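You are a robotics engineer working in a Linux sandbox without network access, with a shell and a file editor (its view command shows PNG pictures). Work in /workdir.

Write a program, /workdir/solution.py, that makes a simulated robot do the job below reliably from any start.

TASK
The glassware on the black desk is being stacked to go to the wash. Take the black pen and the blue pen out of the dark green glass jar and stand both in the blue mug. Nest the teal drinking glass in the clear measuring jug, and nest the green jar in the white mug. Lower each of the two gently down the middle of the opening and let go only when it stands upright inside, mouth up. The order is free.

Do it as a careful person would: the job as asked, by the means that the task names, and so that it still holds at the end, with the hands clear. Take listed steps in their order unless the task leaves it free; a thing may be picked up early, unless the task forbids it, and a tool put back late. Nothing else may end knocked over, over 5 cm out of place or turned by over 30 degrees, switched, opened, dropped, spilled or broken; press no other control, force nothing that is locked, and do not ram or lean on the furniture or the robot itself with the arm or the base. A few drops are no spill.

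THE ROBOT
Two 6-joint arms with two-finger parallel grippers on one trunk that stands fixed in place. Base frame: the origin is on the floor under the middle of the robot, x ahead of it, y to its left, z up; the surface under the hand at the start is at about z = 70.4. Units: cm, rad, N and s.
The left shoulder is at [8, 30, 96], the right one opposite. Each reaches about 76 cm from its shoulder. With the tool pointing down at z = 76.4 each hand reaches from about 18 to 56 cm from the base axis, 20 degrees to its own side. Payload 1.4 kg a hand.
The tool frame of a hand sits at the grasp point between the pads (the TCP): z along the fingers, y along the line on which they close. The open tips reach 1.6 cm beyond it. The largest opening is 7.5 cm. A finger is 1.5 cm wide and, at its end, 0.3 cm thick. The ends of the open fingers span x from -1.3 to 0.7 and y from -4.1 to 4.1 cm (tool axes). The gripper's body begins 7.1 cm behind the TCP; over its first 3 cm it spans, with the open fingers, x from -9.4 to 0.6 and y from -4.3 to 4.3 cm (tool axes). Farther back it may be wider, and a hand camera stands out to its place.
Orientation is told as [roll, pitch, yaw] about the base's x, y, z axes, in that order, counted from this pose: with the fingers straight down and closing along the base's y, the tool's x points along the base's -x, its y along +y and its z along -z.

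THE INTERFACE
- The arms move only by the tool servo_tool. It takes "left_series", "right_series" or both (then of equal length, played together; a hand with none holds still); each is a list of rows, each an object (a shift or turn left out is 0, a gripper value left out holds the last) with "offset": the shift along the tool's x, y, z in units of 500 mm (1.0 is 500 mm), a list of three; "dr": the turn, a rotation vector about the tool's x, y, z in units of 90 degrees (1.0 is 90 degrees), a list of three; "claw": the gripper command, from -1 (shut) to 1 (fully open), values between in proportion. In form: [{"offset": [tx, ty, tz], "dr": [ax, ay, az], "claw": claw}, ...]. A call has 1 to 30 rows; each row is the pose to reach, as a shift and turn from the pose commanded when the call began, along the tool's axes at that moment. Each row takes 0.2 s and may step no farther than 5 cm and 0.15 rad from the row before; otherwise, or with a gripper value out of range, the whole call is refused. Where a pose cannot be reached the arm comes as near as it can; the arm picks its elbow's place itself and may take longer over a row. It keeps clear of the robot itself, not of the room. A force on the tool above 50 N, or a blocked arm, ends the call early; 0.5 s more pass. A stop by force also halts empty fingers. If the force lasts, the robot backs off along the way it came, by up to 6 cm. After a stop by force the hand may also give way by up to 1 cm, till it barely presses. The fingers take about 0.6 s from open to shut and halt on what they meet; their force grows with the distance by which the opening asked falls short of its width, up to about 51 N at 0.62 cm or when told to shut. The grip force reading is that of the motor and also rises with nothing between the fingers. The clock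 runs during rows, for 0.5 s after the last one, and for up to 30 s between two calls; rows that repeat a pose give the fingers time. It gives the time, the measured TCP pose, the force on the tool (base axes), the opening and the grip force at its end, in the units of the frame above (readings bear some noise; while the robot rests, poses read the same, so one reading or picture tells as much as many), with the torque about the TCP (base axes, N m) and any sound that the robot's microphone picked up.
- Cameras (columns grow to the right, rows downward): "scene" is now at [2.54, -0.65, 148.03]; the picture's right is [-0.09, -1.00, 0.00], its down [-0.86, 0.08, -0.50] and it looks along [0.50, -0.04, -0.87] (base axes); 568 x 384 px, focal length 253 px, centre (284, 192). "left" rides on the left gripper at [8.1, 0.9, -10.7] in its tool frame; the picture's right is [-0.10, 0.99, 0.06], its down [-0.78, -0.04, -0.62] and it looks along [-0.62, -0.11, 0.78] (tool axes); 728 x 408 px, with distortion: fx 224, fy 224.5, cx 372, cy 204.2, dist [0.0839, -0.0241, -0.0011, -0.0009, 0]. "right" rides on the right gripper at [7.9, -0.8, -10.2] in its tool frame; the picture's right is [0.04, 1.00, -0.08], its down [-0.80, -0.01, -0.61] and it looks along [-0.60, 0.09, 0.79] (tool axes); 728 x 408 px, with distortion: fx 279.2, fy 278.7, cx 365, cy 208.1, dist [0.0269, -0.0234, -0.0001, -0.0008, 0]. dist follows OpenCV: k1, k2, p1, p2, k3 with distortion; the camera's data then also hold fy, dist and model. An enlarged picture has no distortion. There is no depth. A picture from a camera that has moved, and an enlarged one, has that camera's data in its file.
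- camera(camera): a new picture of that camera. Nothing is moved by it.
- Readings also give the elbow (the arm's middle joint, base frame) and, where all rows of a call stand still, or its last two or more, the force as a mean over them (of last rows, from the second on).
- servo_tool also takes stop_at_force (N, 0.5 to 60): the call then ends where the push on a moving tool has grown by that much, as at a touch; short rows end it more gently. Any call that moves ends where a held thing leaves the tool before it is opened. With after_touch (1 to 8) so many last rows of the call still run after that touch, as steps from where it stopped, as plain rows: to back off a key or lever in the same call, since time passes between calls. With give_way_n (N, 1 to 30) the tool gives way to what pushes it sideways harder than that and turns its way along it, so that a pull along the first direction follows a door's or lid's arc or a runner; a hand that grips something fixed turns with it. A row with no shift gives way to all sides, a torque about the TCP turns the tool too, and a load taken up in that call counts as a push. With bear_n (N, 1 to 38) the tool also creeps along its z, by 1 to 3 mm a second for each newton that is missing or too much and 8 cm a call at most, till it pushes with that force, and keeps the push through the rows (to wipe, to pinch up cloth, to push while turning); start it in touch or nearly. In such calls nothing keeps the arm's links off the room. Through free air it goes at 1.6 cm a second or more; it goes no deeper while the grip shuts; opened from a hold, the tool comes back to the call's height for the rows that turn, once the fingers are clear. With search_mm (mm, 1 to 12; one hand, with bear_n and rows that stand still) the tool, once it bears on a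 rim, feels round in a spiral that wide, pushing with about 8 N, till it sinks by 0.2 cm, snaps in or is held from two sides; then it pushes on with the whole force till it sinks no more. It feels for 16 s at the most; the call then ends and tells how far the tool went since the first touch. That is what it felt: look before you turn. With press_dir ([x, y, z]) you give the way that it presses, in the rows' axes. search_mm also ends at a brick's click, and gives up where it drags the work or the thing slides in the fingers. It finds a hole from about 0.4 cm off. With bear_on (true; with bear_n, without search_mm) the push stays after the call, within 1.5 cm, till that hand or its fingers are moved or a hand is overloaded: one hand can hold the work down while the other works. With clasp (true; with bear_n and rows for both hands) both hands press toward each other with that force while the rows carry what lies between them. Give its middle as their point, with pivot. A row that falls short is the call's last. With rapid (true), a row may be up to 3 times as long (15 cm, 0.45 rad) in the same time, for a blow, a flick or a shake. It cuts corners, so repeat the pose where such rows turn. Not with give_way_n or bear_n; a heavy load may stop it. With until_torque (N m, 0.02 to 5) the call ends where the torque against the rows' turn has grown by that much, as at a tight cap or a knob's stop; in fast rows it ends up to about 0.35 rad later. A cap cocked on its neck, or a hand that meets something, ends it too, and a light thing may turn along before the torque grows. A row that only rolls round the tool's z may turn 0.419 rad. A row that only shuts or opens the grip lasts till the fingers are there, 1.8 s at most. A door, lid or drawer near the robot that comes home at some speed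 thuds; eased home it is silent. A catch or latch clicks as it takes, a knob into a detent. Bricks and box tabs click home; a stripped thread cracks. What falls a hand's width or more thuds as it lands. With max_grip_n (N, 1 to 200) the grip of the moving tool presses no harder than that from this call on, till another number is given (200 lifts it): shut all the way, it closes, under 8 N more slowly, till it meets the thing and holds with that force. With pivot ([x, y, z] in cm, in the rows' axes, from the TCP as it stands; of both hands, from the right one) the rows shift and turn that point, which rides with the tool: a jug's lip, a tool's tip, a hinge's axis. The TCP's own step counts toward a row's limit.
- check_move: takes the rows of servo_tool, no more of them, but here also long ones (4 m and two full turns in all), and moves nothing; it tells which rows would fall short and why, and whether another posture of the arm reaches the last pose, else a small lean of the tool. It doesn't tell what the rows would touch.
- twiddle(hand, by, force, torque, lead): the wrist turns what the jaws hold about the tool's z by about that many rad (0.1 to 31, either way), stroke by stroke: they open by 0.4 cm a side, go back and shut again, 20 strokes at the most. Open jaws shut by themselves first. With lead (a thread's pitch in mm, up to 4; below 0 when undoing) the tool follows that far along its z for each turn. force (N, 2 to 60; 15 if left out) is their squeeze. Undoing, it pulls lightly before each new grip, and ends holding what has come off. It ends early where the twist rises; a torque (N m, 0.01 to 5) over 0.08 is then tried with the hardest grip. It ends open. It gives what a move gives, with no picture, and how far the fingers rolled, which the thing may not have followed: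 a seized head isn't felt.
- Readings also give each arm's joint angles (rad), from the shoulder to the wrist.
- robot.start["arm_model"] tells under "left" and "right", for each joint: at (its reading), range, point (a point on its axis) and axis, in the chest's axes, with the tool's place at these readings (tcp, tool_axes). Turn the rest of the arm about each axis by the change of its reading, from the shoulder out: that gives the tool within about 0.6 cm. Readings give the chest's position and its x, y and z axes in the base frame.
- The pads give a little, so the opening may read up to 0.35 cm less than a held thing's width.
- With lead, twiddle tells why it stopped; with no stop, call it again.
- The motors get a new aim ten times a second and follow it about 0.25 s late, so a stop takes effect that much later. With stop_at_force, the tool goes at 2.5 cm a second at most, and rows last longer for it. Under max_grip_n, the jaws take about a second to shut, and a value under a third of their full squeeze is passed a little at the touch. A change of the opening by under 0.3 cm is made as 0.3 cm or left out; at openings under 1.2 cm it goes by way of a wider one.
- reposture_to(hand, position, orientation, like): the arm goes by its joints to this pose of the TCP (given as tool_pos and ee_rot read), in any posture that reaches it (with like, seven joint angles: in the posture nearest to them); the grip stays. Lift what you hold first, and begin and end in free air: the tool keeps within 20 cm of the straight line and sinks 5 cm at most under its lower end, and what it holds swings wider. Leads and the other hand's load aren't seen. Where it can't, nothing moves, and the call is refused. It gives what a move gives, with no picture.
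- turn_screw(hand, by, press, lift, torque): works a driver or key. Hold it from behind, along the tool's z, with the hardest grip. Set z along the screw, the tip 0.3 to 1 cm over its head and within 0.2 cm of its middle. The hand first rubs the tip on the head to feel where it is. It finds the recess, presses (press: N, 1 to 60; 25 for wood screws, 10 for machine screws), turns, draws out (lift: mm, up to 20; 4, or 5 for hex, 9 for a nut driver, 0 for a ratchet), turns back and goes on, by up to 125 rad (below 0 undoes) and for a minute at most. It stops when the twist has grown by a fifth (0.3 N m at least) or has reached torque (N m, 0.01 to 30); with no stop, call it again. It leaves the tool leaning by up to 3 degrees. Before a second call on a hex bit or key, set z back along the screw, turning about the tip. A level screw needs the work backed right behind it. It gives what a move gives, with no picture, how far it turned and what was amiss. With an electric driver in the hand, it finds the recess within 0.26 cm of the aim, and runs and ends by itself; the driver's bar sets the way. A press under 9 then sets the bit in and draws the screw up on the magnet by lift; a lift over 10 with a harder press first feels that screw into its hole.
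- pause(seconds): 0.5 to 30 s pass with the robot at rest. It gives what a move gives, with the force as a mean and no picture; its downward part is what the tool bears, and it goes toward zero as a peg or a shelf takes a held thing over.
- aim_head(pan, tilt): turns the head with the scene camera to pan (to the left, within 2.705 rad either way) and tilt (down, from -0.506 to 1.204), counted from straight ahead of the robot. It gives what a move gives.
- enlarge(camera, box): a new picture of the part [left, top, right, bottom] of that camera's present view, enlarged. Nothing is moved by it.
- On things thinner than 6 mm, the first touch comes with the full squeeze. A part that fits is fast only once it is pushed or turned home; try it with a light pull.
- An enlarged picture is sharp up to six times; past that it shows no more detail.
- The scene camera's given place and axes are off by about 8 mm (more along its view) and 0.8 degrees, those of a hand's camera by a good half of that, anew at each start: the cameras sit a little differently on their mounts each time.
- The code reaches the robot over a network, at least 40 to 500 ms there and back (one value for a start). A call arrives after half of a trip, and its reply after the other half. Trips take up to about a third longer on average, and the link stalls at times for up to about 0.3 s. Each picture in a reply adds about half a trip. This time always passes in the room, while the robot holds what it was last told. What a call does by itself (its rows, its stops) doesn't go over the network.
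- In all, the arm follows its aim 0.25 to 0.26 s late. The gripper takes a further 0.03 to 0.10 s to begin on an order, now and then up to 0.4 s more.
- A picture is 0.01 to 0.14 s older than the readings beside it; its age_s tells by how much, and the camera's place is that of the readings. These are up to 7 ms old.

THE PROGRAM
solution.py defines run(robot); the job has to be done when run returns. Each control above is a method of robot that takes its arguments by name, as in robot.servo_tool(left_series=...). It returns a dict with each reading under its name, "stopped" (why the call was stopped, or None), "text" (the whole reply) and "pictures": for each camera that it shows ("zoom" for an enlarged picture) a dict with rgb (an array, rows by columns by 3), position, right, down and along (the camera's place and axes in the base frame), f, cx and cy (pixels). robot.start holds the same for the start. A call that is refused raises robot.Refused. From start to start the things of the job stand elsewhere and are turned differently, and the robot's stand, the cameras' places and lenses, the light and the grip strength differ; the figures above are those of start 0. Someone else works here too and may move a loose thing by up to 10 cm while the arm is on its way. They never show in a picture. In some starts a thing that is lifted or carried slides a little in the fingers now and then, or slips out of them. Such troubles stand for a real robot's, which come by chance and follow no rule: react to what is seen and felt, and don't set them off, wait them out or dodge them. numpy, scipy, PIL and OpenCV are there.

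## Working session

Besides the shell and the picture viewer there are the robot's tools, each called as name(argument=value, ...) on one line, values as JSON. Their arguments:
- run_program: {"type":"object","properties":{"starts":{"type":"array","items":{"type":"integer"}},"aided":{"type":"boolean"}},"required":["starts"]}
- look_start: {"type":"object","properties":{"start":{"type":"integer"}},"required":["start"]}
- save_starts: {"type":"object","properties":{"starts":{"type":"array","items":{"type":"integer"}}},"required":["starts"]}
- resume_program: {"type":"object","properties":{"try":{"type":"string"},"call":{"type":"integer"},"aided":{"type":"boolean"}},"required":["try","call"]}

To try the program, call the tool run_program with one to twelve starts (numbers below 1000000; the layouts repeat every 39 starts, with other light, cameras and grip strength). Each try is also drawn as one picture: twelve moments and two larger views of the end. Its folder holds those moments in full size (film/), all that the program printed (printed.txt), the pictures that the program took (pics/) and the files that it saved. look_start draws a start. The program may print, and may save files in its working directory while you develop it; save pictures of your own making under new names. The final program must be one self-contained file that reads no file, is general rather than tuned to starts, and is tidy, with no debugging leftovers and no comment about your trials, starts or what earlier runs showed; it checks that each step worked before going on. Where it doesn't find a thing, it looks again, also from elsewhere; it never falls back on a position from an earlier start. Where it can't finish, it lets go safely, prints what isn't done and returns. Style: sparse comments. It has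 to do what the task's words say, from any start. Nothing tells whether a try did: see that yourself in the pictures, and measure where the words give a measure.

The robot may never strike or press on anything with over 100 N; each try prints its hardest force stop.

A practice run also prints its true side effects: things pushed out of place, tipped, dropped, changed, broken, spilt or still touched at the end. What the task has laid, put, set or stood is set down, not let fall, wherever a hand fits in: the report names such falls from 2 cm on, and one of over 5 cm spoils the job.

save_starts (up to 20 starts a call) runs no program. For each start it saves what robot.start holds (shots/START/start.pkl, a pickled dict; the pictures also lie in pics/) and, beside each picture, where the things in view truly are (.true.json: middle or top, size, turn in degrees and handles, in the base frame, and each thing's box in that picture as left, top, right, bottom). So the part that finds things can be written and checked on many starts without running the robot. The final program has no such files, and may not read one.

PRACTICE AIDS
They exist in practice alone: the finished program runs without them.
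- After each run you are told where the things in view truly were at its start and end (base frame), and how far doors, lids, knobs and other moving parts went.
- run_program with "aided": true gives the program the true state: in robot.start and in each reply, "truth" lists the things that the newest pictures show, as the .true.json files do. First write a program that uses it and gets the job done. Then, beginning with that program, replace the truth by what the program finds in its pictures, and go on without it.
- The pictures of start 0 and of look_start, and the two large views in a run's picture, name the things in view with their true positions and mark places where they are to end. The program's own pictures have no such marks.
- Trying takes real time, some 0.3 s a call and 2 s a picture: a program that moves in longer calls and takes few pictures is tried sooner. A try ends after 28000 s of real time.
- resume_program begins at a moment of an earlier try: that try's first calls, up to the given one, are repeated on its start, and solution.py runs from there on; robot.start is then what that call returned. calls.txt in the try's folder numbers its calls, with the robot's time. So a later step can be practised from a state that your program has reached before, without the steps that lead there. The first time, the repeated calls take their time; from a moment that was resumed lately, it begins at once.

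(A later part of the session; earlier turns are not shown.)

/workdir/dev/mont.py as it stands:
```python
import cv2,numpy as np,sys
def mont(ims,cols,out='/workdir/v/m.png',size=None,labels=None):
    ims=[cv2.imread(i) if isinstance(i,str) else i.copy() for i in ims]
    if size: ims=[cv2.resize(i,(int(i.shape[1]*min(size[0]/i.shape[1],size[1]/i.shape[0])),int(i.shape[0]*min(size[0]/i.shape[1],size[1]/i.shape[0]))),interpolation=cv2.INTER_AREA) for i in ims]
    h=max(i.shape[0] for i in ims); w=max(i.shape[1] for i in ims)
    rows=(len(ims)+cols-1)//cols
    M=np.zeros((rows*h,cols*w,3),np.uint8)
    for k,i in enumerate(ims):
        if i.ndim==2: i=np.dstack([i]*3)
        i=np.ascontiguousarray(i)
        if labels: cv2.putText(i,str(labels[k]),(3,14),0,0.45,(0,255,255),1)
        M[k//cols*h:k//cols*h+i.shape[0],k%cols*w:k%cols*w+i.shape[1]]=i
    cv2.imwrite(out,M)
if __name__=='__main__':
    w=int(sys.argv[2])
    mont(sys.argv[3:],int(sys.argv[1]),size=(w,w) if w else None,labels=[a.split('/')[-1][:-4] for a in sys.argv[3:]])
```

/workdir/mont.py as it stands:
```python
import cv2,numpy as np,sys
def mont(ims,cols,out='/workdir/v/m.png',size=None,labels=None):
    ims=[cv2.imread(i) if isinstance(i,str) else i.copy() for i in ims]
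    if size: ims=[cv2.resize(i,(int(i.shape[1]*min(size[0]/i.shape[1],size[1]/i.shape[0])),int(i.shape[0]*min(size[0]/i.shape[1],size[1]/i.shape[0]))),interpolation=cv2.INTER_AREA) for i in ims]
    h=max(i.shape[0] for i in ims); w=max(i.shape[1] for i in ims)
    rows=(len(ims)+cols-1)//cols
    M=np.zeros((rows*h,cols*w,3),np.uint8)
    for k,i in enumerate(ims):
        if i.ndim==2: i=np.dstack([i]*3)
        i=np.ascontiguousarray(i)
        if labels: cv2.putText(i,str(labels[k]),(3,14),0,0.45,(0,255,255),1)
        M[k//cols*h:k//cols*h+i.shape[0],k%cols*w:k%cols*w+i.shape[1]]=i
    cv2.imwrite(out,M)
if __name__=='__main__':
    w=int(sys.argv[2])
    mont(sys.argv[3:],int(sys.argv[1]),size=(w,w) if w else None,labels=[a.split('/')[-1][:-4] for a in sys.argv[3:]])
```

```bash
cd /workdir/dev; ls ../runs/029_start32/v | grep -e '^p' | head -40; python3 mont.py 1 1500 ../runs/029_start32/v/p295_blue.jpg ../runs/029_start32/v/p334_blue.jpg; sed -n 1,215p ../src/b_pictures.py
```

```text
p114_blac.jpg
p114_blue.jpg
p125_blac.jpg
p145_blac.jpg
p162_blac.jpg
p167_blue.jpg
p184_blue.jpg
p291_blac.jpg
p295_blue.jpg
p304_blue.jpg
p317_blac.jpg
p317_blue.jpg
p326_blue.jpg
p334_blue.jpg
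p343_blue.jpg
p352_blac.jpg
p352_blue.jpg
p361_blue.jpg
p369_blue.jpg
p378_blac.jpg
p390_blue.jpg
p399_blac.jpg
p399_blue.jpg
p408_blue.jpg
p416_blue.jpg
p425_blac.jpg
p438_blue.jpg
p447_blac.jpg
p447_blue.jpg
p456_blue.jpg
p464_blue.jpg
p473_blac.jpg
# ---------------------------------------------------------------------------------- pictures

def likeness(kind, image):
    """About 1 on the vessel's colour and 0 elsewhere; for the pale ones, a brightness."""
    r, g, b = image[..., 0], image[..., 1], image[..., 2]
    if kind == 'glass':
        value = np.minimum(np.minimum(g, b) - r, 3.5 * (g - 0.6 * b)) / (g + 15) / 0.2 - 0.3
    elif kind == 'blue':
        value = np.minimum(b - g, 0.7 * (b - r)) / (b + 15) / 0.2 - 0.6
    elif kind == 'jar':
        value = np.minimum(g - b, 2.2 * g - 2 * r) / (g + 10) / 0.26 - 0.15
    else:
        return np.log(image.min(-1) + 12) / (0.8 if kind == 'white' else 0.3)
    return np.clip(value, 0, 1)


def saturated(step):
    step = (step - 0.03).clip(0)
    return step / (step + 0.12)


def sample(image, pixels, outside=None):
    flat = np.clip(pixels, -9, 4000).astype(np.float32).reshape(-1, pixels.shape[-2], 2)
    border = {'borderMode': cv2.BORDER_REPLICATE} if outside is None else {'borderValue': outside}
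    parts = [cv2.remap(image, flat[i:i + 30000], None, cv2.INTER_LINEAR, **border)
             for i in range(0, len(flat), 30000)]
    return np.concatenate(parts).reshape(pixels.shape[:-1] + image.shape[2:])


def outline(kind, eye, n=8):
    """Outline of a vessel of height 1 as seen from eye: points, normals, validity, part.

    The parts are 0 rim, 1 foot, 2 sides, 3 the blue mug's near lip.
    """
    shape = SHAPES[kind]
    eye = eye[..., None, :]
    slope, above, below = shape.mouth - shape.foot, eye[..., 2] > 1, eye[..., 2] < 0
    flank = np.arccos(np.clip((shape.foot + slope * eye[..., 2]) / norm(eye[..., :2], axis=-1),
                              -1, 1))
    rise, arc = (np.arange(n) + 0.5) / n, (np.arange(2 * n) + 0.5) / n - 1
    near, far = flank * arc, np.pi + (np.pi - flank) * arc
    angle = bearing(eye) + np.concatenate(
        [np.where(above, far, near), np.where(below, far, near),
         flank + 0 * rise, 0 * rise - flank, 2.2 * rise - 1.1 + 0 * flank], -1)
    part = np.repeat([0, 1, 2, 3], [2 * n, 2 * n, 2 * n, n])
    high = np.r_[np.ones(2 * n), np.zeros(2 * n), rise, rise, np.ones(n)]
    rounding = shape.heel + high * (shape.lip - shape.heel)
    radius = shape.foot + high * slope - rounding
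    rounding[part == 3] *= -0.5
    cos, sin = np.cos(angle), np.sin(angle)
    points = core = vec(radius * cos, radius * sin, shape.heel + high * (1 - shape.lip - shape.heel))
    sign = np.where(np.where(part == 1, ~below, above), 1, -1)[..., None]
    for _ in range(2):
        normals = unit(np.where(part[:, None] == 2, vec(cos, sin, -slope),
                                sign * np.cross(vec(-sin, cos, 0), eye - points)))
        points = core + rounding[:, None] * normals
    lip_shows = (eye[..., 2] > 1.3) & (kind == 'blue')
    return points, normals, (part == 0) | np.where(part == 3, lip_shows, flank > 0.5), part


def behind(kind, frame, eye, points):
    """Which points the vessel in this frame hides from eye."""
    back = inv(frame)
    start = apply(back, points)
    way = apply(back, [eye]) - start + 1e-9
    ends = np.sort([-start[..., 2] / way[..., 2], (1.02 - start[..., 2]) / way[..., 2]], 0).clip(0, 1)
    nearest = -(start * way)[..., :2].sum(-1) / (way[..., :2]**2).sum(-1)
    hit = start + np.clip(nearest, *ends)[..., None] * way
    out, shape = start + ends[1][..., None] * way, SHAPES[kind]
    inside = np.maximum(norm(start[..., :2], axis=-1), norm(out[..., :2], axis=-1)) < shape.mouth - 0.06
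    return (ends[0] < ends[1]) & (norm(hit[..., :2], axis=-1) < shape.mouth + 0.02) & ~inside


class View:
    """A white-balanced pinhole picture, with the readings that go with it."""

    def __init__(self, camera, picture, reading):
        self.camera, self.reading = camera, reading
        axes = np.stack([picture['right'], picture['down'], picture['along']], 1)
        self.told = self.pose = pose(picture['position'], Rotation.from_matrix(axes).as_rotvec())
        self.focal, self.centre = picture['f'], np.array([picture['cx'], picture['cy']]) - 0.5
        self.tools = {side: read_pose(reading, side) for side in SIDES}
        image = np.asarray(picture['rgb'], np.float32)
        small = cv2.resize(image, None, fx=0.25, fy=0.25, interpolation=cv2.INTER_AREA).reshape(-1, 3)
        shade, cast = small.mean(1), np.ones(3, np.float32)
        for tint in (0.5, 0.25):
            grey = (shade > 15) & (shade < 150) & (np.ptp(small / cast, axis=1) < tint * shade)
            if grey.any():
                cast = np.median(small[grey] / shade[grey, None], 0)
        self.image = cv2.GaussianBlur(image / cast, (0, 0), 0.7)
        self.covered = np.zeros(image.shape[:2], np.float32)
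        self.maps, self.frames, self.matches = {}, {}, {}

    @property
    def eye(self):
        return self.pose[:3, 3]

    def project(self, points, camera_pose=None):
        T = self.pose if camera_pose is None else camera_pose
        local = (points - T[..., None, :3, 3]) @ T[..., :3, :3]
        return self.centre + self.focal * local[..., :2] / np.maximum(local[..., 2:], 1e-3)

    def shows(self, pixels):
        return sample(self.covered, pixels, 1) < 0.5

    def unhidden(self, points, own=None):
        """Which points no vessel hides, other than their own."""
        shown = np.ones(points.shape[:-1], bool)
        for kind, frame in self.frames.items():
            if kind != own:
                way, size = apply(frame, [[0, 0, 0.5]])[0] - self.eye, 0.7 * norm(frame[:3, 2])
                near = unit(points - self.eye) @ way > np.sqrt(max(way @ way - size**2, 0))
                shown[near] &= ~behind(kind, frame, self.eye, points[near])
        return shown

    def colour(self, kind, pixels):
        if kind not in self.maps:
            self.maps[kind] = likeness(kind, self.image)
        return sample(self.maps[kind], pixels)

    def contrast(self, kind, part, pixels, outward):
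        """How much more like the vessel the picture is inside an edge than outside."""
        def step(name):
            return self.colour(name, pixels - outward) - self.colour(name, pixels + outward)

        value = step(kind)
        if kind == 'blue':
            value = np.select([part == 0, part == 3], [np.maximum(value, step('white')), -value], value)
        return np.clip(value, -0.3, 1)

    def top_colours(self, kind):
        """How much like the vessel the picture is at spots all over its top part."""
        angles, radii, highs = grid(np.arange(12) * np.pi / 6, (0.4, 0.8), (0.8, 0.88, 0.96))
        points = apply(self.frames[kind], level(angles) * SHAPES[kind].mouth * radii[:, None] + vec(0, 0, highs))
        pixels = self.project(points)
        return self.colour(kind, pixels)[self.shows(pixels) & (self.unhidden(points, kind) | (kind == 'glass'))]

    def handle_evidence(self, kind):
        """For each way that a vessel's handle may point, how much speaks for it or against it."""
        frame, handle = self.frames[kind], HANDLES[kind]
        points = apply(frame, level(HANDLE_WAYS)[:, None] * handle[:, :1] + UP * handle[:, 1:])
        pixels = self.project(points)
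        shown = (self.shows(pixels) & self.unhidden(points)
                 & ~behind(kind, frame, self.eye, 2 * points - self.eye))
        values = self.colour(kind, pixels)
        ridge = np.min([np.where(np.roll(shown, step, 0), values - np.roll(values, step, 0), 0.5)
                        for step in (2, -2)], 0)
        return ((ridge.clip(0, 1) - 0.2) * shown).mean(1)

    def edges(self, trace, reach):
        """Distance along each normal to the vessel's edge, its noise, and how clear that edge is."""
        kind, _, part, pixels, normals, scale = trace
        noise, tangents = np.hypot(0.8, 0.07 * scale), normals[:, ::-1] * (1, -1)
        # Before a bright background, reflections hide the jar's outermost green.
        shades = sample(self.image, pixels + np.multiply.outer((-0.9, -0.15, 0.1), scale * normals))[..., 1]
        glare = (kind == 'jar') * scale * np.clip(1.5 * shades[1:].max(0) / np.median(shades[0] + 1) - 2, 0, 1)
        steps = np.arange(-round(reach * noise + 0.45 * glare.max()) - 1, reach * noise + 1.5, 0.5)[:, None]
        noises, line = np.hypot(noise, 0.25 * glare * (steps < 0)), pixels + steps[..., None] * normals
        slope = norm(sum(s * np.sqrt(sample(self.image, line + 0.75 * s * normals + k * tangents) + 30)
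                         for k in (-1.5, 0, 1.5) for s in (1, -1)), axis=-1)
        clear = self.contrast(kind, part, line, np.maximum(2.5, 0.22 * scale + 0.1 * glare)[:, None] * normals)
        peak = (slope[1:-1] >= slope[:-2]) & (slope[1:-1] > slope[2:])
        merit = peak * (np.sqrt(slope) * clear.clip(0) / (1 + (steps / noises / reach)**2))[1:-1]
        i, j = merit.argmax(0) + 1, np.arange(len(pixels))
        a, b, c = slope[i - 1, j], slope[i, j], slope[i + 1, j]
        distance = steps[i, 0] + 0.25 * np.clip((c - a) / (abs(2 * b - a - c) + 1e-6), -1, 1)
        return distance, noises[i, j], clear[i, j] * (clear[i, j] > 0.2) * (merit.max(0) > 0)

    def pen_evidence(self, name, ends, radius, mates=()):
        """For pens from foot to cap: the sum of what speaks for them, and how much of them shows."""
        axes = ends[:, 1:] - ends[:, :1]
        points = ends[:, :1] + np.r_[np.linspace(0.06, 0.78, 14), np.linspace(0.82, 1.07, 7)][:, None] * axes
        sight = unit(ends[:, 1:] - self.eye)
        aside = unit(np.cross(axes, sight))
        tips = ends[:, :1] + 1.09 * axes + np.cross(sight, aside) * (
            radius * abs((sight * unit(axes)).sum(-1, keepdims=True)) + np.c_[[-0.15, -0.45, 0.15, 0.45]])
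        pixels, tips = self.project(points), self.project(tips)
        aside = self.project(points + radius * aside) - pixels
        shown = self.shows(pixels) & self.unhidden(points)
        for foot, top in mates:
            shown &= ((segment_gap(pixels, self.project(np.array([foot, 1.09 * top - 0.09 * foot])))
                       > 1.3 * norm(aside, axis=-1)) | (norm(ends[:, 1:] - self.eye, axis=-1) < norm(top - self.eye)))
        colours = np.array([sample(self.image, pixels + k * aside) for k in (-1.6, -0.5, 0.5, 1.6)])
        steps = norm(np.diff(np.log(colours + 20), axis=0), axis=-1)
        sides = saturated(steps[::2] - 0.5 * steps[1])
        body = colours[1:3].mean(0)
        blue = likeness('blue', body)
        like = (1 - blue) * (1 - likeness('jar', body)) * np.clip(3 - body.mean(-1) / 50, 0, 1)
        if name == 'blue pen':
            like[:, 14:] = blue[:, 14:]
        value = like * (0.9 * sides.min(0) + 0.1 * sides.max(0)) - 0.7 * (1 - like)
        end = saturated(norm(np.subtract(*np.split(np.log(sample(self.image, tips) + 20), 2, 1)), axis=-1))
        end_shown = 4 * shown[:, -1] * self.shows(tips).all(1)
        return ((value * shown).sum(1) + end_shown * (1.5 * end.mean(1) - 0.5) * value[:, -3:].mean(1).clip(0.2),
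                shown.sum(1) + end_shown)

    def changes(self, earlier):
        """From 0 to 1, how much the fine detail differs from an earlier view from the same place."""
        pixels = vec(*np.indices(self.covered.shape)[::-1])
        pixels = earlier.centre + (pixels - self.centre) * earlier.focal / self.focal
        change = np.log((self.image + 20) / (sample(earlier.image, pixels) + 20))
        change = norm(cv2.GaussianBlur(change, (0, 0), 1) - cv2.GaussianBlur(change, (0, 0), 5), axis=-1)
        change = cv2.GaussianBlur(change, (0, 0), 1.5)
        return (change / np.median(change) / 2 - 1).clip(0, 1) * earlier.shows(pixels) * (1 - self.covered)

    def edge_field(self):
        """Edge direction (doubled angle) times a saturating strength."""
        down, right = np.gradient(np.log(self.image.mean(2) + 10))
        return np.dstack([right**2 - down**2, 2 * right * down]) / (
            right**2 + down**2 + 0.04**2)[..., None]
```

View /workdir/v/m.png

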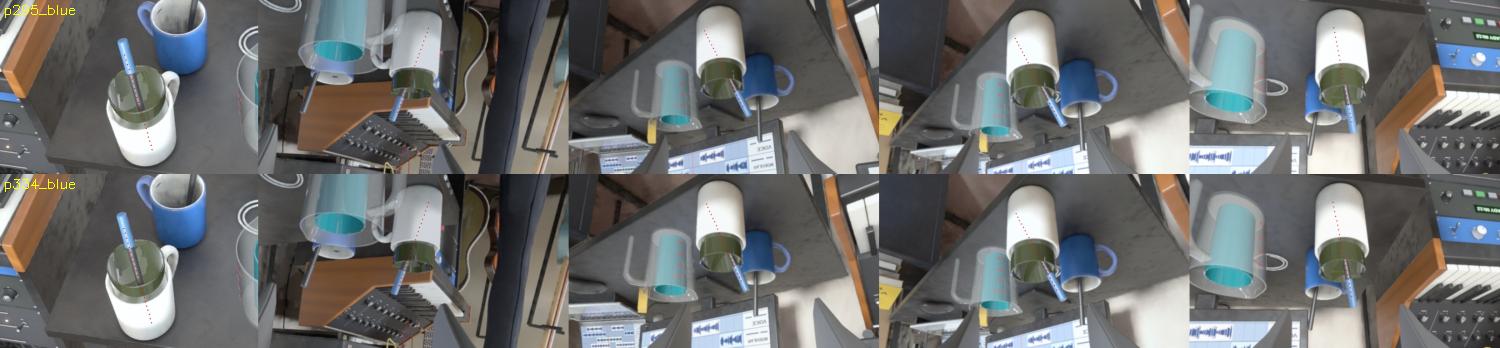

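```bash
cd /workdir/dev; grep -n "def " ../src/c_world.py; sed -n '/def fit_pen/,$p' ../src/c_world.py; cat hook.py | head -150
```

```text
11:    def __init__(self):
42:    def desk(self):
45:    def height(self, kind):
48:    def foot(self, kind):
51:    def middle(self, kind):
54:    def seat(self, kind):
57:    def mouth(self, kind):
60:    def ends(self, thing):
63:    def fallen(self, thing):
66:    def bores(self, kind):
71:    def nested(self, kind):
74:    def mates(self, name, kind):
78:    def pen_size(self):
81:    def radius(self, thing):
84:    def desk_margin(self, points):
89:    def loosen(self, name, spread):
93:    def fade(self, name, keep, spread):
100:    def put(self, kind, values, spread):
104:    def take(self, kind, side, tool):
108:    def jiggle(self, kind, shift, swing):
116:    def leave(self, kind, foot, axis=UP, doubt=0.3):
121:    def reverse(self, kind):
126:    def tool_error(self, side, told, state=None):
136:    def true_tool(self, side, told, state=None):
139:    def told_tool(self, side, true, rounds=3):
146:    def camera(self, view, state):
154:    def vessel(self, kind, tools, state=None):
162:    def frame(self, kind, tools, state=None):
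167:    def place(self, view):
189:    def trace(self, view, kind):
206:    def linearise(self, view, kinds, root):
215:    def update(self, view, kinds):
255:    def observe(self, view, kinds=None):
280:    def shows_nested(self, views, kind):
288:    def confirm(self, views, kinds, slack):
315:    def candidates(self, view, kind, lying=False):
337:        def frames(places):
343:        def merits(places, width):
364:    def adopt(self, view, kind, foot, axis, height):
386:    def fit_pen(self, views, name, build, tries, spread, mates=()):
398:    def standing_pen(self, views, name, kind):
403:        def build(tries):
414:    def lying_pen(self, views, name, earlier):
419:        def new(points):
424:        def build(tries):
437:    def sighted_pen(self, view, name):
442:        def build(tries):
448:    def held_pen(self, views, name, tool, grip):
452:        def build(tries):
458:    def fit_mount(self, side, views):
471:    def fit_synth(self, views):
492:        def frames(tries):
495:        def merits(tries, used):
    def fit_pen(self, views, name, build, tries, spread, mates=()):
        """Refine the best of these tries; build turns them into a pen's ends and a prior merit."""
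        radius = self.pen_size()[1]
        for shrink in (1, 0.5, 0.2, 0):
            ends, merit = build(tries)
            total, count = np.sum([view.pen_evidence(name, ends, radius, mates) for view in views], 0)
            merit = merit + total / (0.7 * count + 0.3 * np.median(count) + 3) - sum(
                segment_gap(along(ends, 8)[:, 5:], mate).min(1) < 1.5 * radius for mate in mates)
            best = tries[np.argsort(-merit)[:int(1 + 25 * shrink)]].repeat(60, 0)
            tries = best + shrink * np.asarray(spread) * self.rng.normal(size=best.shape)
        return ends[merit.argmax()], merit.max()

    def standing_pen(self, views, name, kind):
        """The best fit for a pen that stands in this vessel, and its merit."""
        length, radius = self.pen_size()
        room, centres = self.bores(kind) - radius + 0.15, np.array([self.seat(kind), self.mouth(kind)])

        def build(tries):
            offsets = tries / np.maximum(norm(tries, axis=-1) / room, 1)[..., None]
            ends = centres + vec(offsets[..., 0], offsets[..., 1], 0)
            ends[:, 1] = ends[:, 0] + length * unit(ends[:, 1] - ends[:, 0])
            # A pen at rest mostly stands upright or leans on the rim.
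            unrest = np.minimum(norm(offsets[:, 1] - offsets[:, 0], axis=1), room[1] - norm(offsets[:, 1], axis=1))
            return ends, -0.05 * unrest.clip(0.1, 0.8)

        return self.fit_pen(views, name, build, self.rng.uniform(-1, 1, (6000, 2, 2)) * room[:, None],
                            [[0.7], [0.25]], self.mates(name, kind))

    def lying_pen(self, views, name, earlier):
        """The best fit for a pen that lies where the head's earlier view had none, and its merit."""
        (length, radius), head, last = self.pen_size(), views[0], self.pens[name].mean(0)
        changes = head.changes(earlier)

        def new(points):
            pixels = head.project(points)
            shown = head.shows(pixels) & head.unhidden(points) & earlier.unhidden(points)
            return np.where(shown, sample(changes, pixels), 0.25)

        def build(tries):
            middles = vec(tries[:, :1], tries[:, 1:2], self.desk + radius)
            ends = middles + length * level(tries[:, 2:]) * np.c_[[-0.5, 0.5]]
            points, far = along(ends, 16), (norm(tries[:, :2] - last[:2], axis=1) - 12).clip(0)
            return ends, (0.6 * new(points) - (self.desk_margin(points) < 1.2)).mean(1) - 0.01 * far

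        spots = vec(*grid(np.arange(10, 95, 0.4), np.arange(-80, 80, 0.4)), self.desk + radius)
        odds = (new(spots[:, None])[:, 0]**2 + 1e-3) * (self.desk_margin(spots) > 0) * np.exp(
            -norm((spots - last)[:, :2], axis=1) / 10)
        tries = self.rng.choice(spots, 20000, p=odds / odds.sum())
        tries[:, 2] = self.rng.uniform(0, 2 * np.pi, len(tries))
        return self.fit_pen(views, name, build, tries, (0.6, 0.6, 0.04))

    def sighted_pen(self, view, name):
        """The best fit for a known pen, shifted across the view's line of sight, and its merit."""
        ends = self.pens[name]
        sight = unit(ends[1] - view.eye)

        def build(tries):
            shifts = tries - np.outer(tries @ sight, sight)
            return ends + shifts[:, None], -0.1 * (shifts**2).sum(1)

        return self.fit_pen([view], name, build, 0.6 * self.rng.normal(size=(800, 3)), 0.15)

    def held_pen(self, views, name, tool, grip):
        """The best fit for a pen that may have slid or swung between the fingers, and its merit."""
        spread = np.array([0.3, 0.1, 0.4, 0.1])

        def build(tries):
            slips = pose(tries[:, :3], vec(0, tries[:, 3], 0))
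            return apply(tool @ slips, grip), -0.02 * norm(tries / spread, axis=1)

        return self.fit_pen(views, name, build, 2 * spread * self.rng.normal(size=(2500, 4)), spread / 3)

    def fit_mount(self, side, views):
        """Find how far the hand's camera sits from where it is told, by the open fingers."""
        view, best = views[0], np.zeros(3)
        field = np.mean([v.edge_field() for v in views], 0)
        camera, (points, ways) = inv(view.tools[side]) @ view.told, finger_edges(side)
        double = 2 * bearing(view.project(points + 0.1 * ways, camera) - view.project(points, camera))
        for blur, span in ((3, 1.3), (1, 0.35), (1, 0.1)):
            tries = best + span * vec(*grid(*[np.linspace(-1, 1, 17)] * 3))
            found = sample(cv2.GaussianBlur(field, (0, 0), blur),
                           view.project(points + tries[:, None], camera))
            best = tries[(found * vec(np.cos(double), np.sin(double))).sum((1, 2)).argmin()]
        self.mounts[side] = best

    def fit_synth(self, views):
        """Place the furniture by the synthesizer's wooden cheek, its last keys and the screen."""
        size = self.desk / SYNTH_DESK
        cheek = np.linspace(-5.5, 20, 14)
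        top = np.interp(cheek, (-6.8, 8.3, 22), (12, 13.2, 24.5))
        keys = np.linspace(0, 10, 7)
        probes = [('wood', 1, vec(cheek, -2.3, top)), ('wood', -1, vec(cheek, -0.4, top)),
                  ('wood', 0.5, vec(cheek, -3.3, 7)), ('wood', -0.5, vec(cheek, -4.3, 4)),
                  ('wood', -0.4, vec(-8, -2.3, [3, 4, 5])), ('pale', 0.5, vec(-5.5, keys, 11.4)),
                  ('pale', -0.5, vec(-8.5, keys, 11))]
        for inset in (-1.1, -0.4, 0.4, 1.1):
            weight = 0.3 * np.sign(inset)
            probes += [('pale', weight, vec(26.3, -30.1 - inset, np.linspace(15, 45, 8))),
                       ('pale', weight, vec(26.3, np.linspace(-33, -85, 10), 12.8 + inset))]
        maps = []
        for view in views:
            r, g, b = np.moveaxis(view.image, -1, 0)
            wood = np.minimum(r - g, 1.5 * (g - b)) / (r + 12) / 0.12 - 0.7
            maps.append({'wood': wood.clip(0, 1), 'pale': (view.image.min(-1) / 50 - 1.2).clip(0, 1)})
        feet = np.array([self.foot(kind) for kind in self.known])

        def frames(tries):
            return pose(vec(tries[:, 0], tries[:, 1], self.desk), vec(0, 0, tries[:, 2]))

        def merits(tries, used):
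            total = 0
            for name, weight, points in used:
                points, found, count = apply(frames(tries), size * points), 0, 0
                for view, colours in zip(views, maps):
                    pixels = view.project(points)
                    shown = view.shows(pixels)
                    found, count = found + sample(colours[name], pixels) * shown, count + shown
                total = total + weight * (found / np.maximum(count, 1)).mean(1)
            return total

        tries = vec(*grid(np.arange(8, 80, 1.2), np.arange(-45, 85, 1.2), np.arange(-1.2, 1.2, 0.07)))
        for foot in feet:
            way = foot[:2] - tries[:, :2]
            aside = way[:, 0] * np.sin(tries[:, 2]) - way[:, 1] * np.cos(tries[:, 2])
            tries = tries[(aside > 5) & (norm(way, axis=1) < 85)]
        tries = tries[merits(tries, [('wood', 1, probes[0][2][1::4])]) > 0.2]
        if not len(tries):
            return False
        for spread in (1, 0.5, 0.2):
            best = tries[np.argsort(-merits(tries, probes))[:8]]
            tries = best.repeat(200, 0) + spread * self.rng.normal(size=(1600, 3)) * (0.8, 0.8, 0.04)
        merit = merits(tries, probes)
        if merit.max() > 1.0:
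            self.synth = frames(tries)[merit.argmax()]
        return self.synth is not None


"""Development wrapper: logs the program's steps and saves annotated views."""
import sys,time,pickle,traceback,numpy as np,cv2,os,copy
sys.path.insert(0,'/workdir/dev')
import core as C
np.set_printoptions(precision=2,suppress=True,linewidth=200)
LOG=[]; N=[0]; CALLS=[]; RIG=[]
def log(*a): LOG.append(' '.join(map(str,a))); open('log.txt','a').write(LOG[-1]+'\n')
def draw(w,v):
    im=np.clip(255*(v.image[...,::-1]/255)**.7,0,255).astype(np.uint8).copy()
    im[v.covered>.5]//=np.array([1,1,2],np.uint8)
    for k in v.frames:
        t=w.trace(v,k)
        if len(t.part):
            d,n,c=v.edges(t,3)
            for u,g in zip(t.pixels,(c>0)&(abs(d)<1.3*n)): cv2.circle(im,tuple((u+.5).astype(int)),2,(0,255,0) if g else (0,0,255),-1)
    return im
def wrap(cls,name,after):
    if not hasattr(cls,name): return
    f=getattr(cls,name)
    def g(*a,**k):
        t=time.process_time(); r=f(*a,**k); after(r,time.process_time()-t,*a,**k); return r
    setattr(cls,name,g)
def vinit(r,t,v,*a): v.id=len(CALLS)
wrap(C.View,'__init__',vinit)
def obs(r,t,w,v,kinds=None):
    os.makedirs('v',exist_ok=True); cv2.imwrite(f'v/{v.id:03d}.jpg',draw(w,v))
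    log(f'  obs #{v.id}',v.camera,f'f{v.focal:.0f}',' '.join(f'{k}:{s:.2f}/{n}' for k,(s,n) in v.matches.items()),f'desk {w.desk:.2f}',*([np.round(w.state[w.at[v.camera,'rest']]/w.RESIDUAL,1)] if v.camera!='scene' else []),f'{t:.1f}s')
wrap(C.World,'observe',obs)
wrap(C.World,'candidates',lambda r,t,w,v,k,l=0:log(f'  cand #{v.id}',k,[np.r_[f[:2],h,l*C.bearing(a)].round(1).tolist() for f,a,h in r[:3]],f'{t:.1f}s'))
wrap(C.World,'adopt',lambda r,t,w,v,k,*p:log('  adopt',k,r))
wrap(C.World,'fit_mount',lambda r,t,w,s,v:log('  mount',s,w.mounts[s]))
def state(w): return ' '.join(f'{k}{np.r_[w.foot(k),w.height(k)]}' for k in w.known)
def syn(r,t,w,v):
    log('SYNTH',r and (w.synth[:3,3],C.turn_of(w.synth)[2].round(2)),f'{t:.1f}s',state(w))
wrap(C.World,'fit_synth',syn)
wrap(C.Planner,'route',lambda r,t,p,a,b,*x,**k:log('  route',p.side,a[:3,3].round(0),*[x[:3,3].round(0) for x in r],'head %.2f pitch %.2f'%(C.bearing(b[:3,1])-np.pi/2,np.arccos(-b[2,2])),f'{t:.1f}s'))
wrap(C.Rig,'settle',lambda r,t,g,s,goal,*a:log(f'  settled #{len(CALLS)}',s,C.difference(g.tool(s),goal)[0],np.degrees(C.difference(g.tool(s),goal)[1]).round(1),'F',g.reading[s+'_wrist_force']))
wrap(C.Rig,'grip',lambda r,t,g,s,o,**k:log(f'  grip #{len(CALLS)}',s,round(o,2),'->',g.opening(s),g.reading[s+'_grip_force']))
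wrap(C.Rig,'__init__',lambda r,t,g,*a:RIG.append(g))
C.print=lambda *a:log(f'>> #{len(CALLS)}',*a); C.log=lambda *a:log(f' . #{len(CALLS)}',*a)
if os.path.exists('/workdir/dev/hook2.py'): exec(open('/workdir/dev/hook2.py').read())
SNAPS=[]; JOB=[]; JOBS={}
wrap(C.Job,'__init__',lambda r,t,j,*a:JOB.append(j))
_rec=C.Job.recover
def _r(j):
    rig={k:v for k,v in j.rig.__dict__.items() if k not in('robot','world')}
    JOBS[len(CALLS)]=pickle.dumps((j.world.__dict__,rig,{k:v for k,v in j.__dict__.items() if k not in('rig','world','troubles')})); log(f' . #{len(CALLS)} saved job')
    return _rec(j)
C.Job.recover=_r
def restore(run,call):
    w,r,d=pickle.loads(pickle.load(open(f'/workdir/runs/{run}/jobs.pkl','rb'))[call])
    def init(j,robot):
        j.rig=C.Rig.__new__(C.Rig); j.rig.__dict__.update(r); j.world=j.rig.world=C.World(); j.world.__dict__.update(w); j.rig.robot=robot
        j.troubles=(C.Setback,robot.Refused); j.__dict__.update(d); RIG.append(j.rig); JOB.append(j)
    C.Job.__init__=init; C.Rig.survey=lambda s:None
if os.path.exists('/workdir/dev/mode.py'): exec(open('/workdir/dev/mode.py').read())
_cf=C.World.confirm
def _g(w,views,kinds,slack): SNAPS.append((len(CALLS),copy.deepcopy(w.__dict__),list(kinds),slack)); return _cf(w,views,kinds,slack)
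C.World.confirm=_g
class Proxy:
    def __init__(s,r): s.r=r; s.start=r.start; s.Refused=r.Refused
    def __getattr__(s,n):
        def f(**k):
            r=getattr(s.r,n)(**k); c=dict(r); c['pictures']={a:dict(p,rgb=cv2.imencode('.png',p['rgb'])[1]) for a,p in r.get('pictures',{}).items()}; CALLS.append((n,k,c))
            if r.get('stopped'): log(f'!! #{len(CALLS)} stopped',r['stopped'])
            for l in r['text'].split('\n'):
                if 'sound' in l or 'heard' in l: log(f'!! #{len(CALLS)}',l)
            return r
        return f
def run(robot):
    t=time.time()
    try: C.run(Proxy(robot))
    except Exception: log(traceback.format_exc()); print(traceback.format_exc()[-200:])
    if RIG: log('END',state(RIG[0].world),f'real {time.time()-t:.0f}s')
    print('\n'.join(l[:90] for l in LOG if l[:2] in('>>','!!'))[-200:])
    pickle.dump(JOBS,open('jobs.pkl','wb'))
    pickle.dump(SNAPS,open('snaps.pkl','wb'))
    pickle.dump((robot.start,CALLS),open('calls.pkl','wb'))
```

```bash
cd /workdir/dev; cat hook2.py; cat pg.py; cat off.py | head -40; sed -n '/def look/,$p' ../src/e_rig.py | head -190
```

```text
def fp(r,t,w,views,name,*a):
    e,m=r; ims=[]
    for v in views:
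        im=np.clip(255*(v.image[...,::-1]/255)**.7,0,255).astype(np.uint8).copy()
        for u in v.project(C.along(e,22)): cv2.circle(im,tuple((u+.5).clip(-99,9999).astype(int)),1,(0,0,255),-1)
        ims.append(cv2.resize(im,(im.shape[1]*384//im.shape[0],384)))
    cv2.imwrite(f'v/p{views[0].id:03d}_{name[:4]}.jpg',np.hstack(ims))
    log(f'  pen #{views[0].id}',name,f'{m:.2f}',e.ravel(),'lean %.0f'%np.degrees(np.arccos(C.unit(e[1]-e[0])[2])),[(round(float(a[0]),1),int(b[0])) for a,b in (v.pen_evidence(name,e[None],w.pen_size()[1]) for v in views)],f'{t:.1f}s')
wrap(C.World,'fit_pen',fp)
"""pg.py runs: replan the first pen grasp from saved worlds, in place and nested"""
import sys,pickle,numpy as np,core as C,feas as F,copy
for run in sys.argv[1:]:
    try: sn=pickle.load(open(f'/workdir/runs/{run}/snaps.pkl','rb'))
    except Exception: continue
    d=next((s[1] for s in sn if len(s[1]['pens'])==2 and set(s[1]['homes'].values())=={'jar'}),None)
    if d is None: continue
    w=C.World(); w.__dict__.update(copy.deepcopy(d)); j=C.Job.__new__(C.Job); j.world=w; j.rig=F.Stub(w)
    a,b=w.pens.values(); line=f'{run} tops {C.norm(a[1]-b[1]):.1f}'
    for nested in (0,1):
        if nested:
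            sh=w.seat('white')-w.foot('jar'); w.leave('jar',w.seat('white')); w.pens={k:v+sh for k,v in w.pens.items()}
        F.OUT.clear(); [j.pen_grasp(s,n) for s in C.SIDES for n in C.PENS]; o=min(F.OUT,key=lambda o:o[3]); line+=f' | {o[1][:4]} {o[2][0]} {o[3]} {o[4]}'
    print(line,flush=True)
import sys,pickle,numpy as np,cv2
sys.path.insert(0,'/workdir/dev')
import core as C
from tr import truth
np.set_printoptions(precision=2,suppress=True,linewidth=200)
def load(run):
    start,calls=pickle.load(open(f'/workdir/runs/{run}/calls.pkl','rb'))
    reading=start; views=[]
    for i,(n,k,r) in enumerate(calls):
        if 'left_tool_pos' in r: reading=r
        for a,p in r.get('pictures',{}).items():
            v=C.View(k['camera'],dict(p,rgb=cv2.imdecode(p['rgb'],1)),reading); v.id=i+1; v.raw=cv2.imdecode(p['rgb'],1); views.append(v)
    return start,calls,views
class End(BaseException): pass
class Replay:
    class Refused(Exception): pass
    def __init__(s,run,until=10**9):
        s.start,s.calls=pickle.load(open(f'/workdir/runs/{run}/calls.pkl','rb')); s.i=0; s.until=until
    def __getattr__(s,n):
        def f(**k):
            if s.i>=min(len(s.calls),s.until) or s.calls[s.i][0]!=n: raise End(s.i)
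            r=dict(s.calls[s.i][2]); s.i+=1
            r['pictures']={a:dict(p,rgb=cv2.imdecode(p['rgb'],1)) for a,p in r['pictures'].items()}
            return r
        return f
class Lazy:
    def __init__(s,calls): s.calls=calls
    def __getitem__(s,i):
        n,k,r=s.calls[i-1]; reading=next(c[2] for c in s.calls[i-1::-1] if 'left_tool_pos' in c[2]); p=list(r['pictures'].values())[0]
        v=C.View(k['camera'],dict(p,rgb=cv2.imdecode(p['rgb'],1)),reading); v.id=i; return v
    def look(self, camera, around=None, margin=0.0):
        """A new view; given points, enlarged to them and margin (cm) around them."""
        lens = self.lenses[camera]
        size = np.array(lens['rgb'].shape[1::-1], float)
        low, high = 0 * size, size
        if around is not None:
            eye = (self.world.camera(self.head, self.world.state) if camera == 'scene' else
                   self.tool(camera) @ pose(-self.world.mounts[camera]) @ self.brackets[camera])
            local = apply(inv(eye), np.reshape(around, (-1, 3)))
            rays = np.vstack([(local[:, :2] + s * margin) / local[:, 2:].clip(1) for s in (1, -1)])
            rays *= 1 + lens.get('dist', [0])[0] * (rays**2).sum(1, keepdims=True).clip(0, 1)
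            pixels = np.clip(lens['f'] * rays + (lens['cx'], lens['cy']), 0, size)
            half = size * np.clip((np.ptp(pixels, axis=0) / size).max(), 1 / 5.5, 1) / 2
            middle = np.clip((pixels.min(0) + pixels.max(0)) / 2, half, size - half)
            low, high = middle - half, middle + half
        reply = self.robot.enlarge(camera=camera, box=np.r_[low, high].round().tolist())
        view = View(camera, reply['pictures']['zoom'], self.reading)
        self.world.place(view)
        return view

    def search(self, view, kind, lying=False):
        """Look for a vessel anywhere on the desk in a view that is still current."""
        world = self.world
        world.place(view)
        for foot, axis, height in world.candidates(view, kind, lying)[:3]:
            near = view if view.camera != 'scene' else self.look('scene', foot + height / 2 * axis, 0.6 * height + 3)
            if world.adopt(near, kind, foot, axis, height):
                return True
        return False

    def face_work(self):
        way = np.mean([self.world.middle(kind) for kind in self.world.known], 0) - self.head.eye
        return self.aim(bearing(way) + 0.1, np.arctan2(-way[2], norm(way[:2])) - 0.05)

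    def glance(self, side, target):
        """Hand views toward target from poses close to the robot."""
        views = []
        for swing, turn in ((0.4, 0), (0, 0.4), (-0.3, -0.4), (-0.7, 0.1)):
            self.peer(side, target, perch(side, swing), turn * SIDES[side], 0)
            views.append(self.look(side))
        self.peer(side, target, perch(side))
        self.world.fit_mount(side, views)
        return views

    def survey(self):
        """Find the vessels and the synthesizer, and calibrate both hands on the vessels."""
        world, views = self.world, []

        def search_all(view):
            for kind in SHAPES:
                if kind not in world.known and (world.known or kind not in ('white', 'jug')):
                    self.search(view, kind)
            views.append(view)

        for side in SIDES:
            x, y, z = self.tool(side)[:3, 3]
            self.follow(side, [tool_pose((x, y, max(z, 101)), 0, 0.4), rest_pose(side, 0.1)], 3.0)
        for swing in (1.1, -0.7, 0.4):
            for side in SIDES:
                self.follow(side, [rest_pose(side, swing / 2), rest_pose(side, swing)], 3.0)
            for pan in (0, 0.8, -0.8):
                if len(world.known) < len(SHAPES):
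                    search_all(self.aim(pan, 0.95))
            middle = np.array([50, 0, world.desk])
            if world.known:
                search_all(self.face_work())
                middle = np.mean([world.foot(kind) for kind in world.known], 0)
            for side in sorted(SIDES, key=lambda s: norm(middle - shoulder(s))):
                taken = self.glance(side, middle)
                for view in taken:
                    world.observe(view)
                for view in taken:
                    search_all(view)
            for view in views:
                world.place(view)
            if len(world.known) == len(SHAPES) and world.fit_synth(views):
                return
        raise Setback('could not find: ' + ', '.join(
            [NAMES[kind] for kind in SHAPES if kind not in world.known] or ['the synthesizer']))

    def inspect(self, kinds, slack=0.15, also=()):
        """Look closely at these vessels with every camera; return the views and those not seen."""
        world, points = self.world, list(also)
        for kind in kinds:
            top = 1.7 if kind in world.homes.values() else 1
            points += list(apply(world.frame(kind, self.tools), [[0, 0, 0], [0, 0, top]]))
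        margin = max(SHAPES[kind].mouth * world.height(kind) for kind in kinds) + 1.5
        hands = sorted(SIDES, key=lambda side: -norm(self.tool(side)[:3, 3] - points[-1]))
        views = [self.look(camera, points, margin) for camera in ('scene', *hands)]
        return views, world.confirm(views, kinds, slack)

    def refind(self, kind):
        """Search for a vessel that is no longer where it was, standing or lying."""
        world = self.world

        def rated(views, missing):
            shares, counts = np.transpose([seen.matches.get(kind, (0, 0)) for seen in views])
            merit = shares @ counts / (counts.sum() + 10) - 0.1 * world.fallen(kind) - len(missing)
            return merit, world.state.copy(), world.cov.copy()

        for swing in (None, 0.1, 0.8, -0.5):
            if swing is not None:
                self.watch(world.foot(kind), swing)
            for camera in ('scene', *SIDES):
                view, fits = self.look(camera), [(0, world.state, world.cov)]
                for lying in range(1 + (kind in NESTS)):
                    world.state, world.cov = fits[0][1].copy(), fits[0][2].copy()
                    if self.search(view, kind, lying):
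                        views, missing = self.inspect([kind])
                        fits.append(rated(views, missing))
                        if lying:
                            world.reverse(kind)
                            fits.append(rated(views, world.confirm(views, [kind], 0.15)))
                merit, world.state, world.cov = max(fits, key=lambda fit: fit[0])
                log('refind', kind, [round(float(fit[0]), 2) for fit in fits], world.ends(kind).ravel())
                if merit > 0:
                    return
        raise Impasse('lost sight of the ' + NAMES[kind])

    def locate(self, kind):
        """Close views of a vessel, wherever it is now."""
        views, missing = self.inspect([kind])
        if missing:
            self.refind(kind)
            views = self.inspect([kind])[0]
        return views

    def overlook(self):
        """The head's view of the desk around the vessels, with the arms out of its way."""
        middles = [self.world.middle(kind) for kind in SHAPES]
        self.watch(np.mean(middles, 0), 0.6)
        view = self.look('scene', middles, 17)
        self.world.observe(view)
        return view

    def flank(self, target, height, around):
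        """Two close hand views from either side of target."""
        side = min(SIDES, key=lambda s: norm(target - shoulder(s)))
        for turn in (-0.5, 0.5):
            self.peer(side, target, target - 17 * level(bearing(target - shoulder(side)) + turn) + height * UP, 0, 0)
            yield self.look(side, around, 6)

    def circle(self, kind):
        """Views of a vessel's mouth from all cameras, and two close ones."""
        world = self.world
        self.watch(world.mouth(kind))
        views = self.locate(kind)
        for view in self.flank(world.mouth(kind), 13, [world.foot(kind), world.mouth(kind) + 6 * UP]):
            world.confirm([view], [kind], 0.05)
            views.append(view)
        return views
```

```bash
cd /workdir/dev; sed -n 1,84p ../src/c_world.py; sed -n 165,190p ../src/c_world.py; sed -n 255,315p ../src/c_world.py
```

```text
# ------------------------------------------------------------------------------------- world

Trace = namedtuple('Trace', 'kind points part pixels normals scale')


class World:
    """What is known of the vessels, the furniture and the errors of the robot's readings."""

    RESIDUAL = np.array([0.25] * 3 + [0.01] * 3)

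    def __init__(self):
        spreads = {'desk': [1.5], 'scene': [0.5, 0.5, 1.0] + [0.01] * 3, 'head': [0.0007] * 3}
        for side in SIDES:
            spreads[side, 'offsets'] = np.radians([1, 0.8, 0.8, 2, 2.5, 4])
            spreads[side, 'gains'] = [0.003] * 6
            spreads[side, 'mount'] = [0.2] * 3 + [0.006] * 3
            spreads[side, 'rest'] = self.RESIDUAL
        # A vessel has x, y, height of its foot over the desk, two tilts and its own height.
        spreads.update({kind: [0.0] * 5 + [0.02 * shape.height] for kind, shape in SHAPES.items()})
        ends = np.cumsum([len(s) for s in spreads.values()])
        self.at = {name: np.arange(end - len(s), end) for (name, s), end in zip(spreads.items(), ends)}
        self.state = np.zeros(ends[-1])
        self.state[self.at['desk']] = 74.0
        for side in SIDES:
            self.state[self.at[side, 'gains']] = JOINT_GAINS[side]
        for kind, shape in SHAPES.items():
            self.state[self.at[kind][5]] = shape.height
        self.cov = np.diag(np.concatenate(list(spreads.values()))**2)
        # The workplace varies in size as a whole, and so does each set of vessels.
        for group in (['desk', *SHAPES], ['glass', 'jug'], ['blue', 'white', 'jar']):
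            index = [self.at[name][-1] for name in group]
            self.cov[np.ix_(index, index)] += 0.06**2 * np.outer(self.state[index], self.state[index])
        self.known = []
        self.held = {}
        self.handles = dict.fromkeys(HANDLES, 0 * HANDLE_WAYS)
        self.mounts = {side: np.zeros(3) for side in SIDES}
        self.pens, self.homes = {}, dict.fromkeys(PENS, 'jar')
        self.synth = self.last_tools = None
        self.rng = np.random.default_rng(0)

    @property
    def desk(self):
        return self.state[self.at['desk'][0]]

    def height(self, kind):
        return self.state[self.at[kind][5]]

    def foot(self, kind):
        return self.state[self.at[kind][:3]] + self.desk * UP

    def middle(self, kind):
        return (self.foot(kind) + self.mouth(kind)) / 2

    def seat(self, kind):
        return self.foot(kind) + SHAPES[kind].floor * self.height(kind) * UP

    def mouth(self, kind):
        return self.foot(kind) + self.height(kind) * pose(turn=vec(*self.state[self.at[kind][3:5]], 0))[:3, 2]

    def ends(self, thing):
        return self.pens[thing] if thing in PENS else np.array([self.foot(thing), self.mouth(thing)])

    def fallen(self, thing):
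        return self.homes[thing] == 'desk' if thing in PENS else norm(self.state[self.at[thing][3:5]]) > 1

    def bores(self, kind):
        """Inner radii at the floor and at the mouth."""
        shape = SHAPES[kind]
        return (np.array([shape.foot - shape.heel, shape.mouth]) - shape.wall) * self.height(kind)

    def nested(self, kind):
        return kind not in self.held and norm((self.foot(kind) - self.foot(NESTS[kind]))[:2]) < 4

    def mates(self, name, kind):
        """The ends of the other pens in this vessel."""
        return [ends for mate, ends in self.pens.items() if mate != name and self.homes[mate] == kind]

    def pen_size(self):
        return PEN_LENGTH * self.height('jar'), PEN_RADIUS * self.height('jar')

    def radius(self, thing):
        return self.pen_size()[1] if thing in PENS else SHAPES[thing].foot * self.height(thing)

    def desk_margin(self, points):
        return self.vessel(kind, tools, state) * vec(height, height, height, 1)[..., None, :]

    def place(self, view):
        """Set the view's pose, and mask what the arms cover in it."""
        view.pose = self.camera(view, self.state)
        view.frames = {kind: self.frame(kind, view.tools) for kind in self.known}
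        view.covered[:] = 0
        for side in SIDES:
            tool, opening = self.true_tool(side, view.tools[side]), view.reading[side + '_grip_width']
            for hull in finger_hulls(opening):
                corners = apply(tool, hull)
                if side == view.camera or apply(inv(view.pose), corners)[:, 2].min() > 2:
                    pixels = cv2.convexHull(view.project(corners).clip(-9000, 9000).astype(np.int32))
                    margin = 0.8 * view.focal / norm(tool[:3, 3] - view.eye)
                    cv2.fillConvexPoly(view.covered, pixels, 1)
                    cv2.polylines(view.covered, [pixels], True, 1, int(margin) + 1)
            if side != view.camera:
                centres, radii = body_balls(side, tool, opening)
                depths = apply(inv(view.pose), centres)[:, 2]
                for (u, v), radius, depth in zip(view.project(centres), radii, depths):
                    if depth > radius:
                        cv2.circle(view.covered, (int(u), int(v)),
                                   int((radius + 0.4) * view.focal / depth), 1, -1)

    def trace(self, view, kind):
        """The part of a vessel's outline that the view should show."""
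    def observe(self, view, kinds=None):
        """Learn from the vessels that the view shows where they are expected; return those."""
        kinds = list(self.known if kinds is None else kinds)
        self.fade('head', 0, [0.0007] * 3)
        for side in SIDES:
            shift, turn = difference((self.last_tools or view.tools)[side], view.tools[side])
            self.fade((side, 'rest'), np.exp(-(norm(shift) / 25 + norm(turn))**1.5), self.RESIDUAL)
        self.last_tools = view.tools
        for kind in kinds:
            self.loosen(kind, [0.03, 0.03])
        state, cov, matches = self.state, self.cov, {}
        while True:
            self.update(view, kinds)
            matches.update(view.matches)
            worst = min(view.matches, key=view.matches.get, default=None)
            if worst is None or view.matches[worst][0] >= (0.45 if worst in self.held else 0.55):
                break
            kinds.remove(worst)
            self.state, self.cov = state, cov
        view.matches = matches
        seen = {kind for kind, (share, count) in matches.items() if share >= 0.55 and count >= 16}
        for kind in seen & set(self.handles):
            self.handles[kind] = 0.9 * self.handles[kind] + view.handle_evidence(kind)
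        return seen

    def shows_nested(self, views, kind):
        """A nest hides most of a vessel's outline, so there its colour has to do."""
        if kind not in NESTS:
            return False
        way = views[-1].frames[kind][:3, 3] - self.mouth(NESTS[kind])
        colours = np.concatenate([view.top_colours(kind) for view in views])
        return norm(way[:2]) < 2.5 and way[2] < 0 and colours.sum() > 0.35 * len(colours)

    def confirm(self, views, kinds, slack):
        """Learn from these views, allowing for more change if need be; return the vessels that are gone."""
        before, fits = (self.state, self.cov, self.last_tools), []
        for extra, in_hand in ((0, 0), (0.5, 0), (0.5, 0.5), (1, 1)):
            self.state, self.cov, self.last_tools = before[0].copy(), before[1].copy(), before[2]
            for kind in kinds:
                change = in_hand if kind in self.held else extra
                self.jiggle(kind, slack + 0.7 * change, 0.2 * (slack + change))
            for view in views:
                if view.camera in SIDES:
                    self.loosen((view.camera, 'rest'), 1.5 * extra * self.RESIDUAL)
                self.observe(view)
            shares, counts = np.transpose([[view.matches.get(kind, (0, 0)) for kind in kinds] for view in views])
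            hits = (shares * counts).sum(1)
            missing = [kind for kind, hit, count in zip(kinds, hits, counts.sum(1))
                       if hit < 0.48 * count and not self.shows_nested(views, kind)]
            merit = hits.sum() / (counts.sum() + 1) - len(missing) - 0.03 * (extra + in_hand)
            fits.append((merit, missing, self.state, self.cov))
            log('confirm', kinds, extra, fits[-1][:2]) if extra or (shares[counts >= 16] < 0.55).any() else 0
            if not missing and (shares[counts >= 16] >= 0.55).all():
                break
        _, missing, *fitted = max(fits, key=lambda fit: fit[0])
        self.state, self.cov = before[:2] if missing else fitted
        for view in views:
            self.place(view)
        return missing

    def candidates(self, view, kind, lying=False):
```

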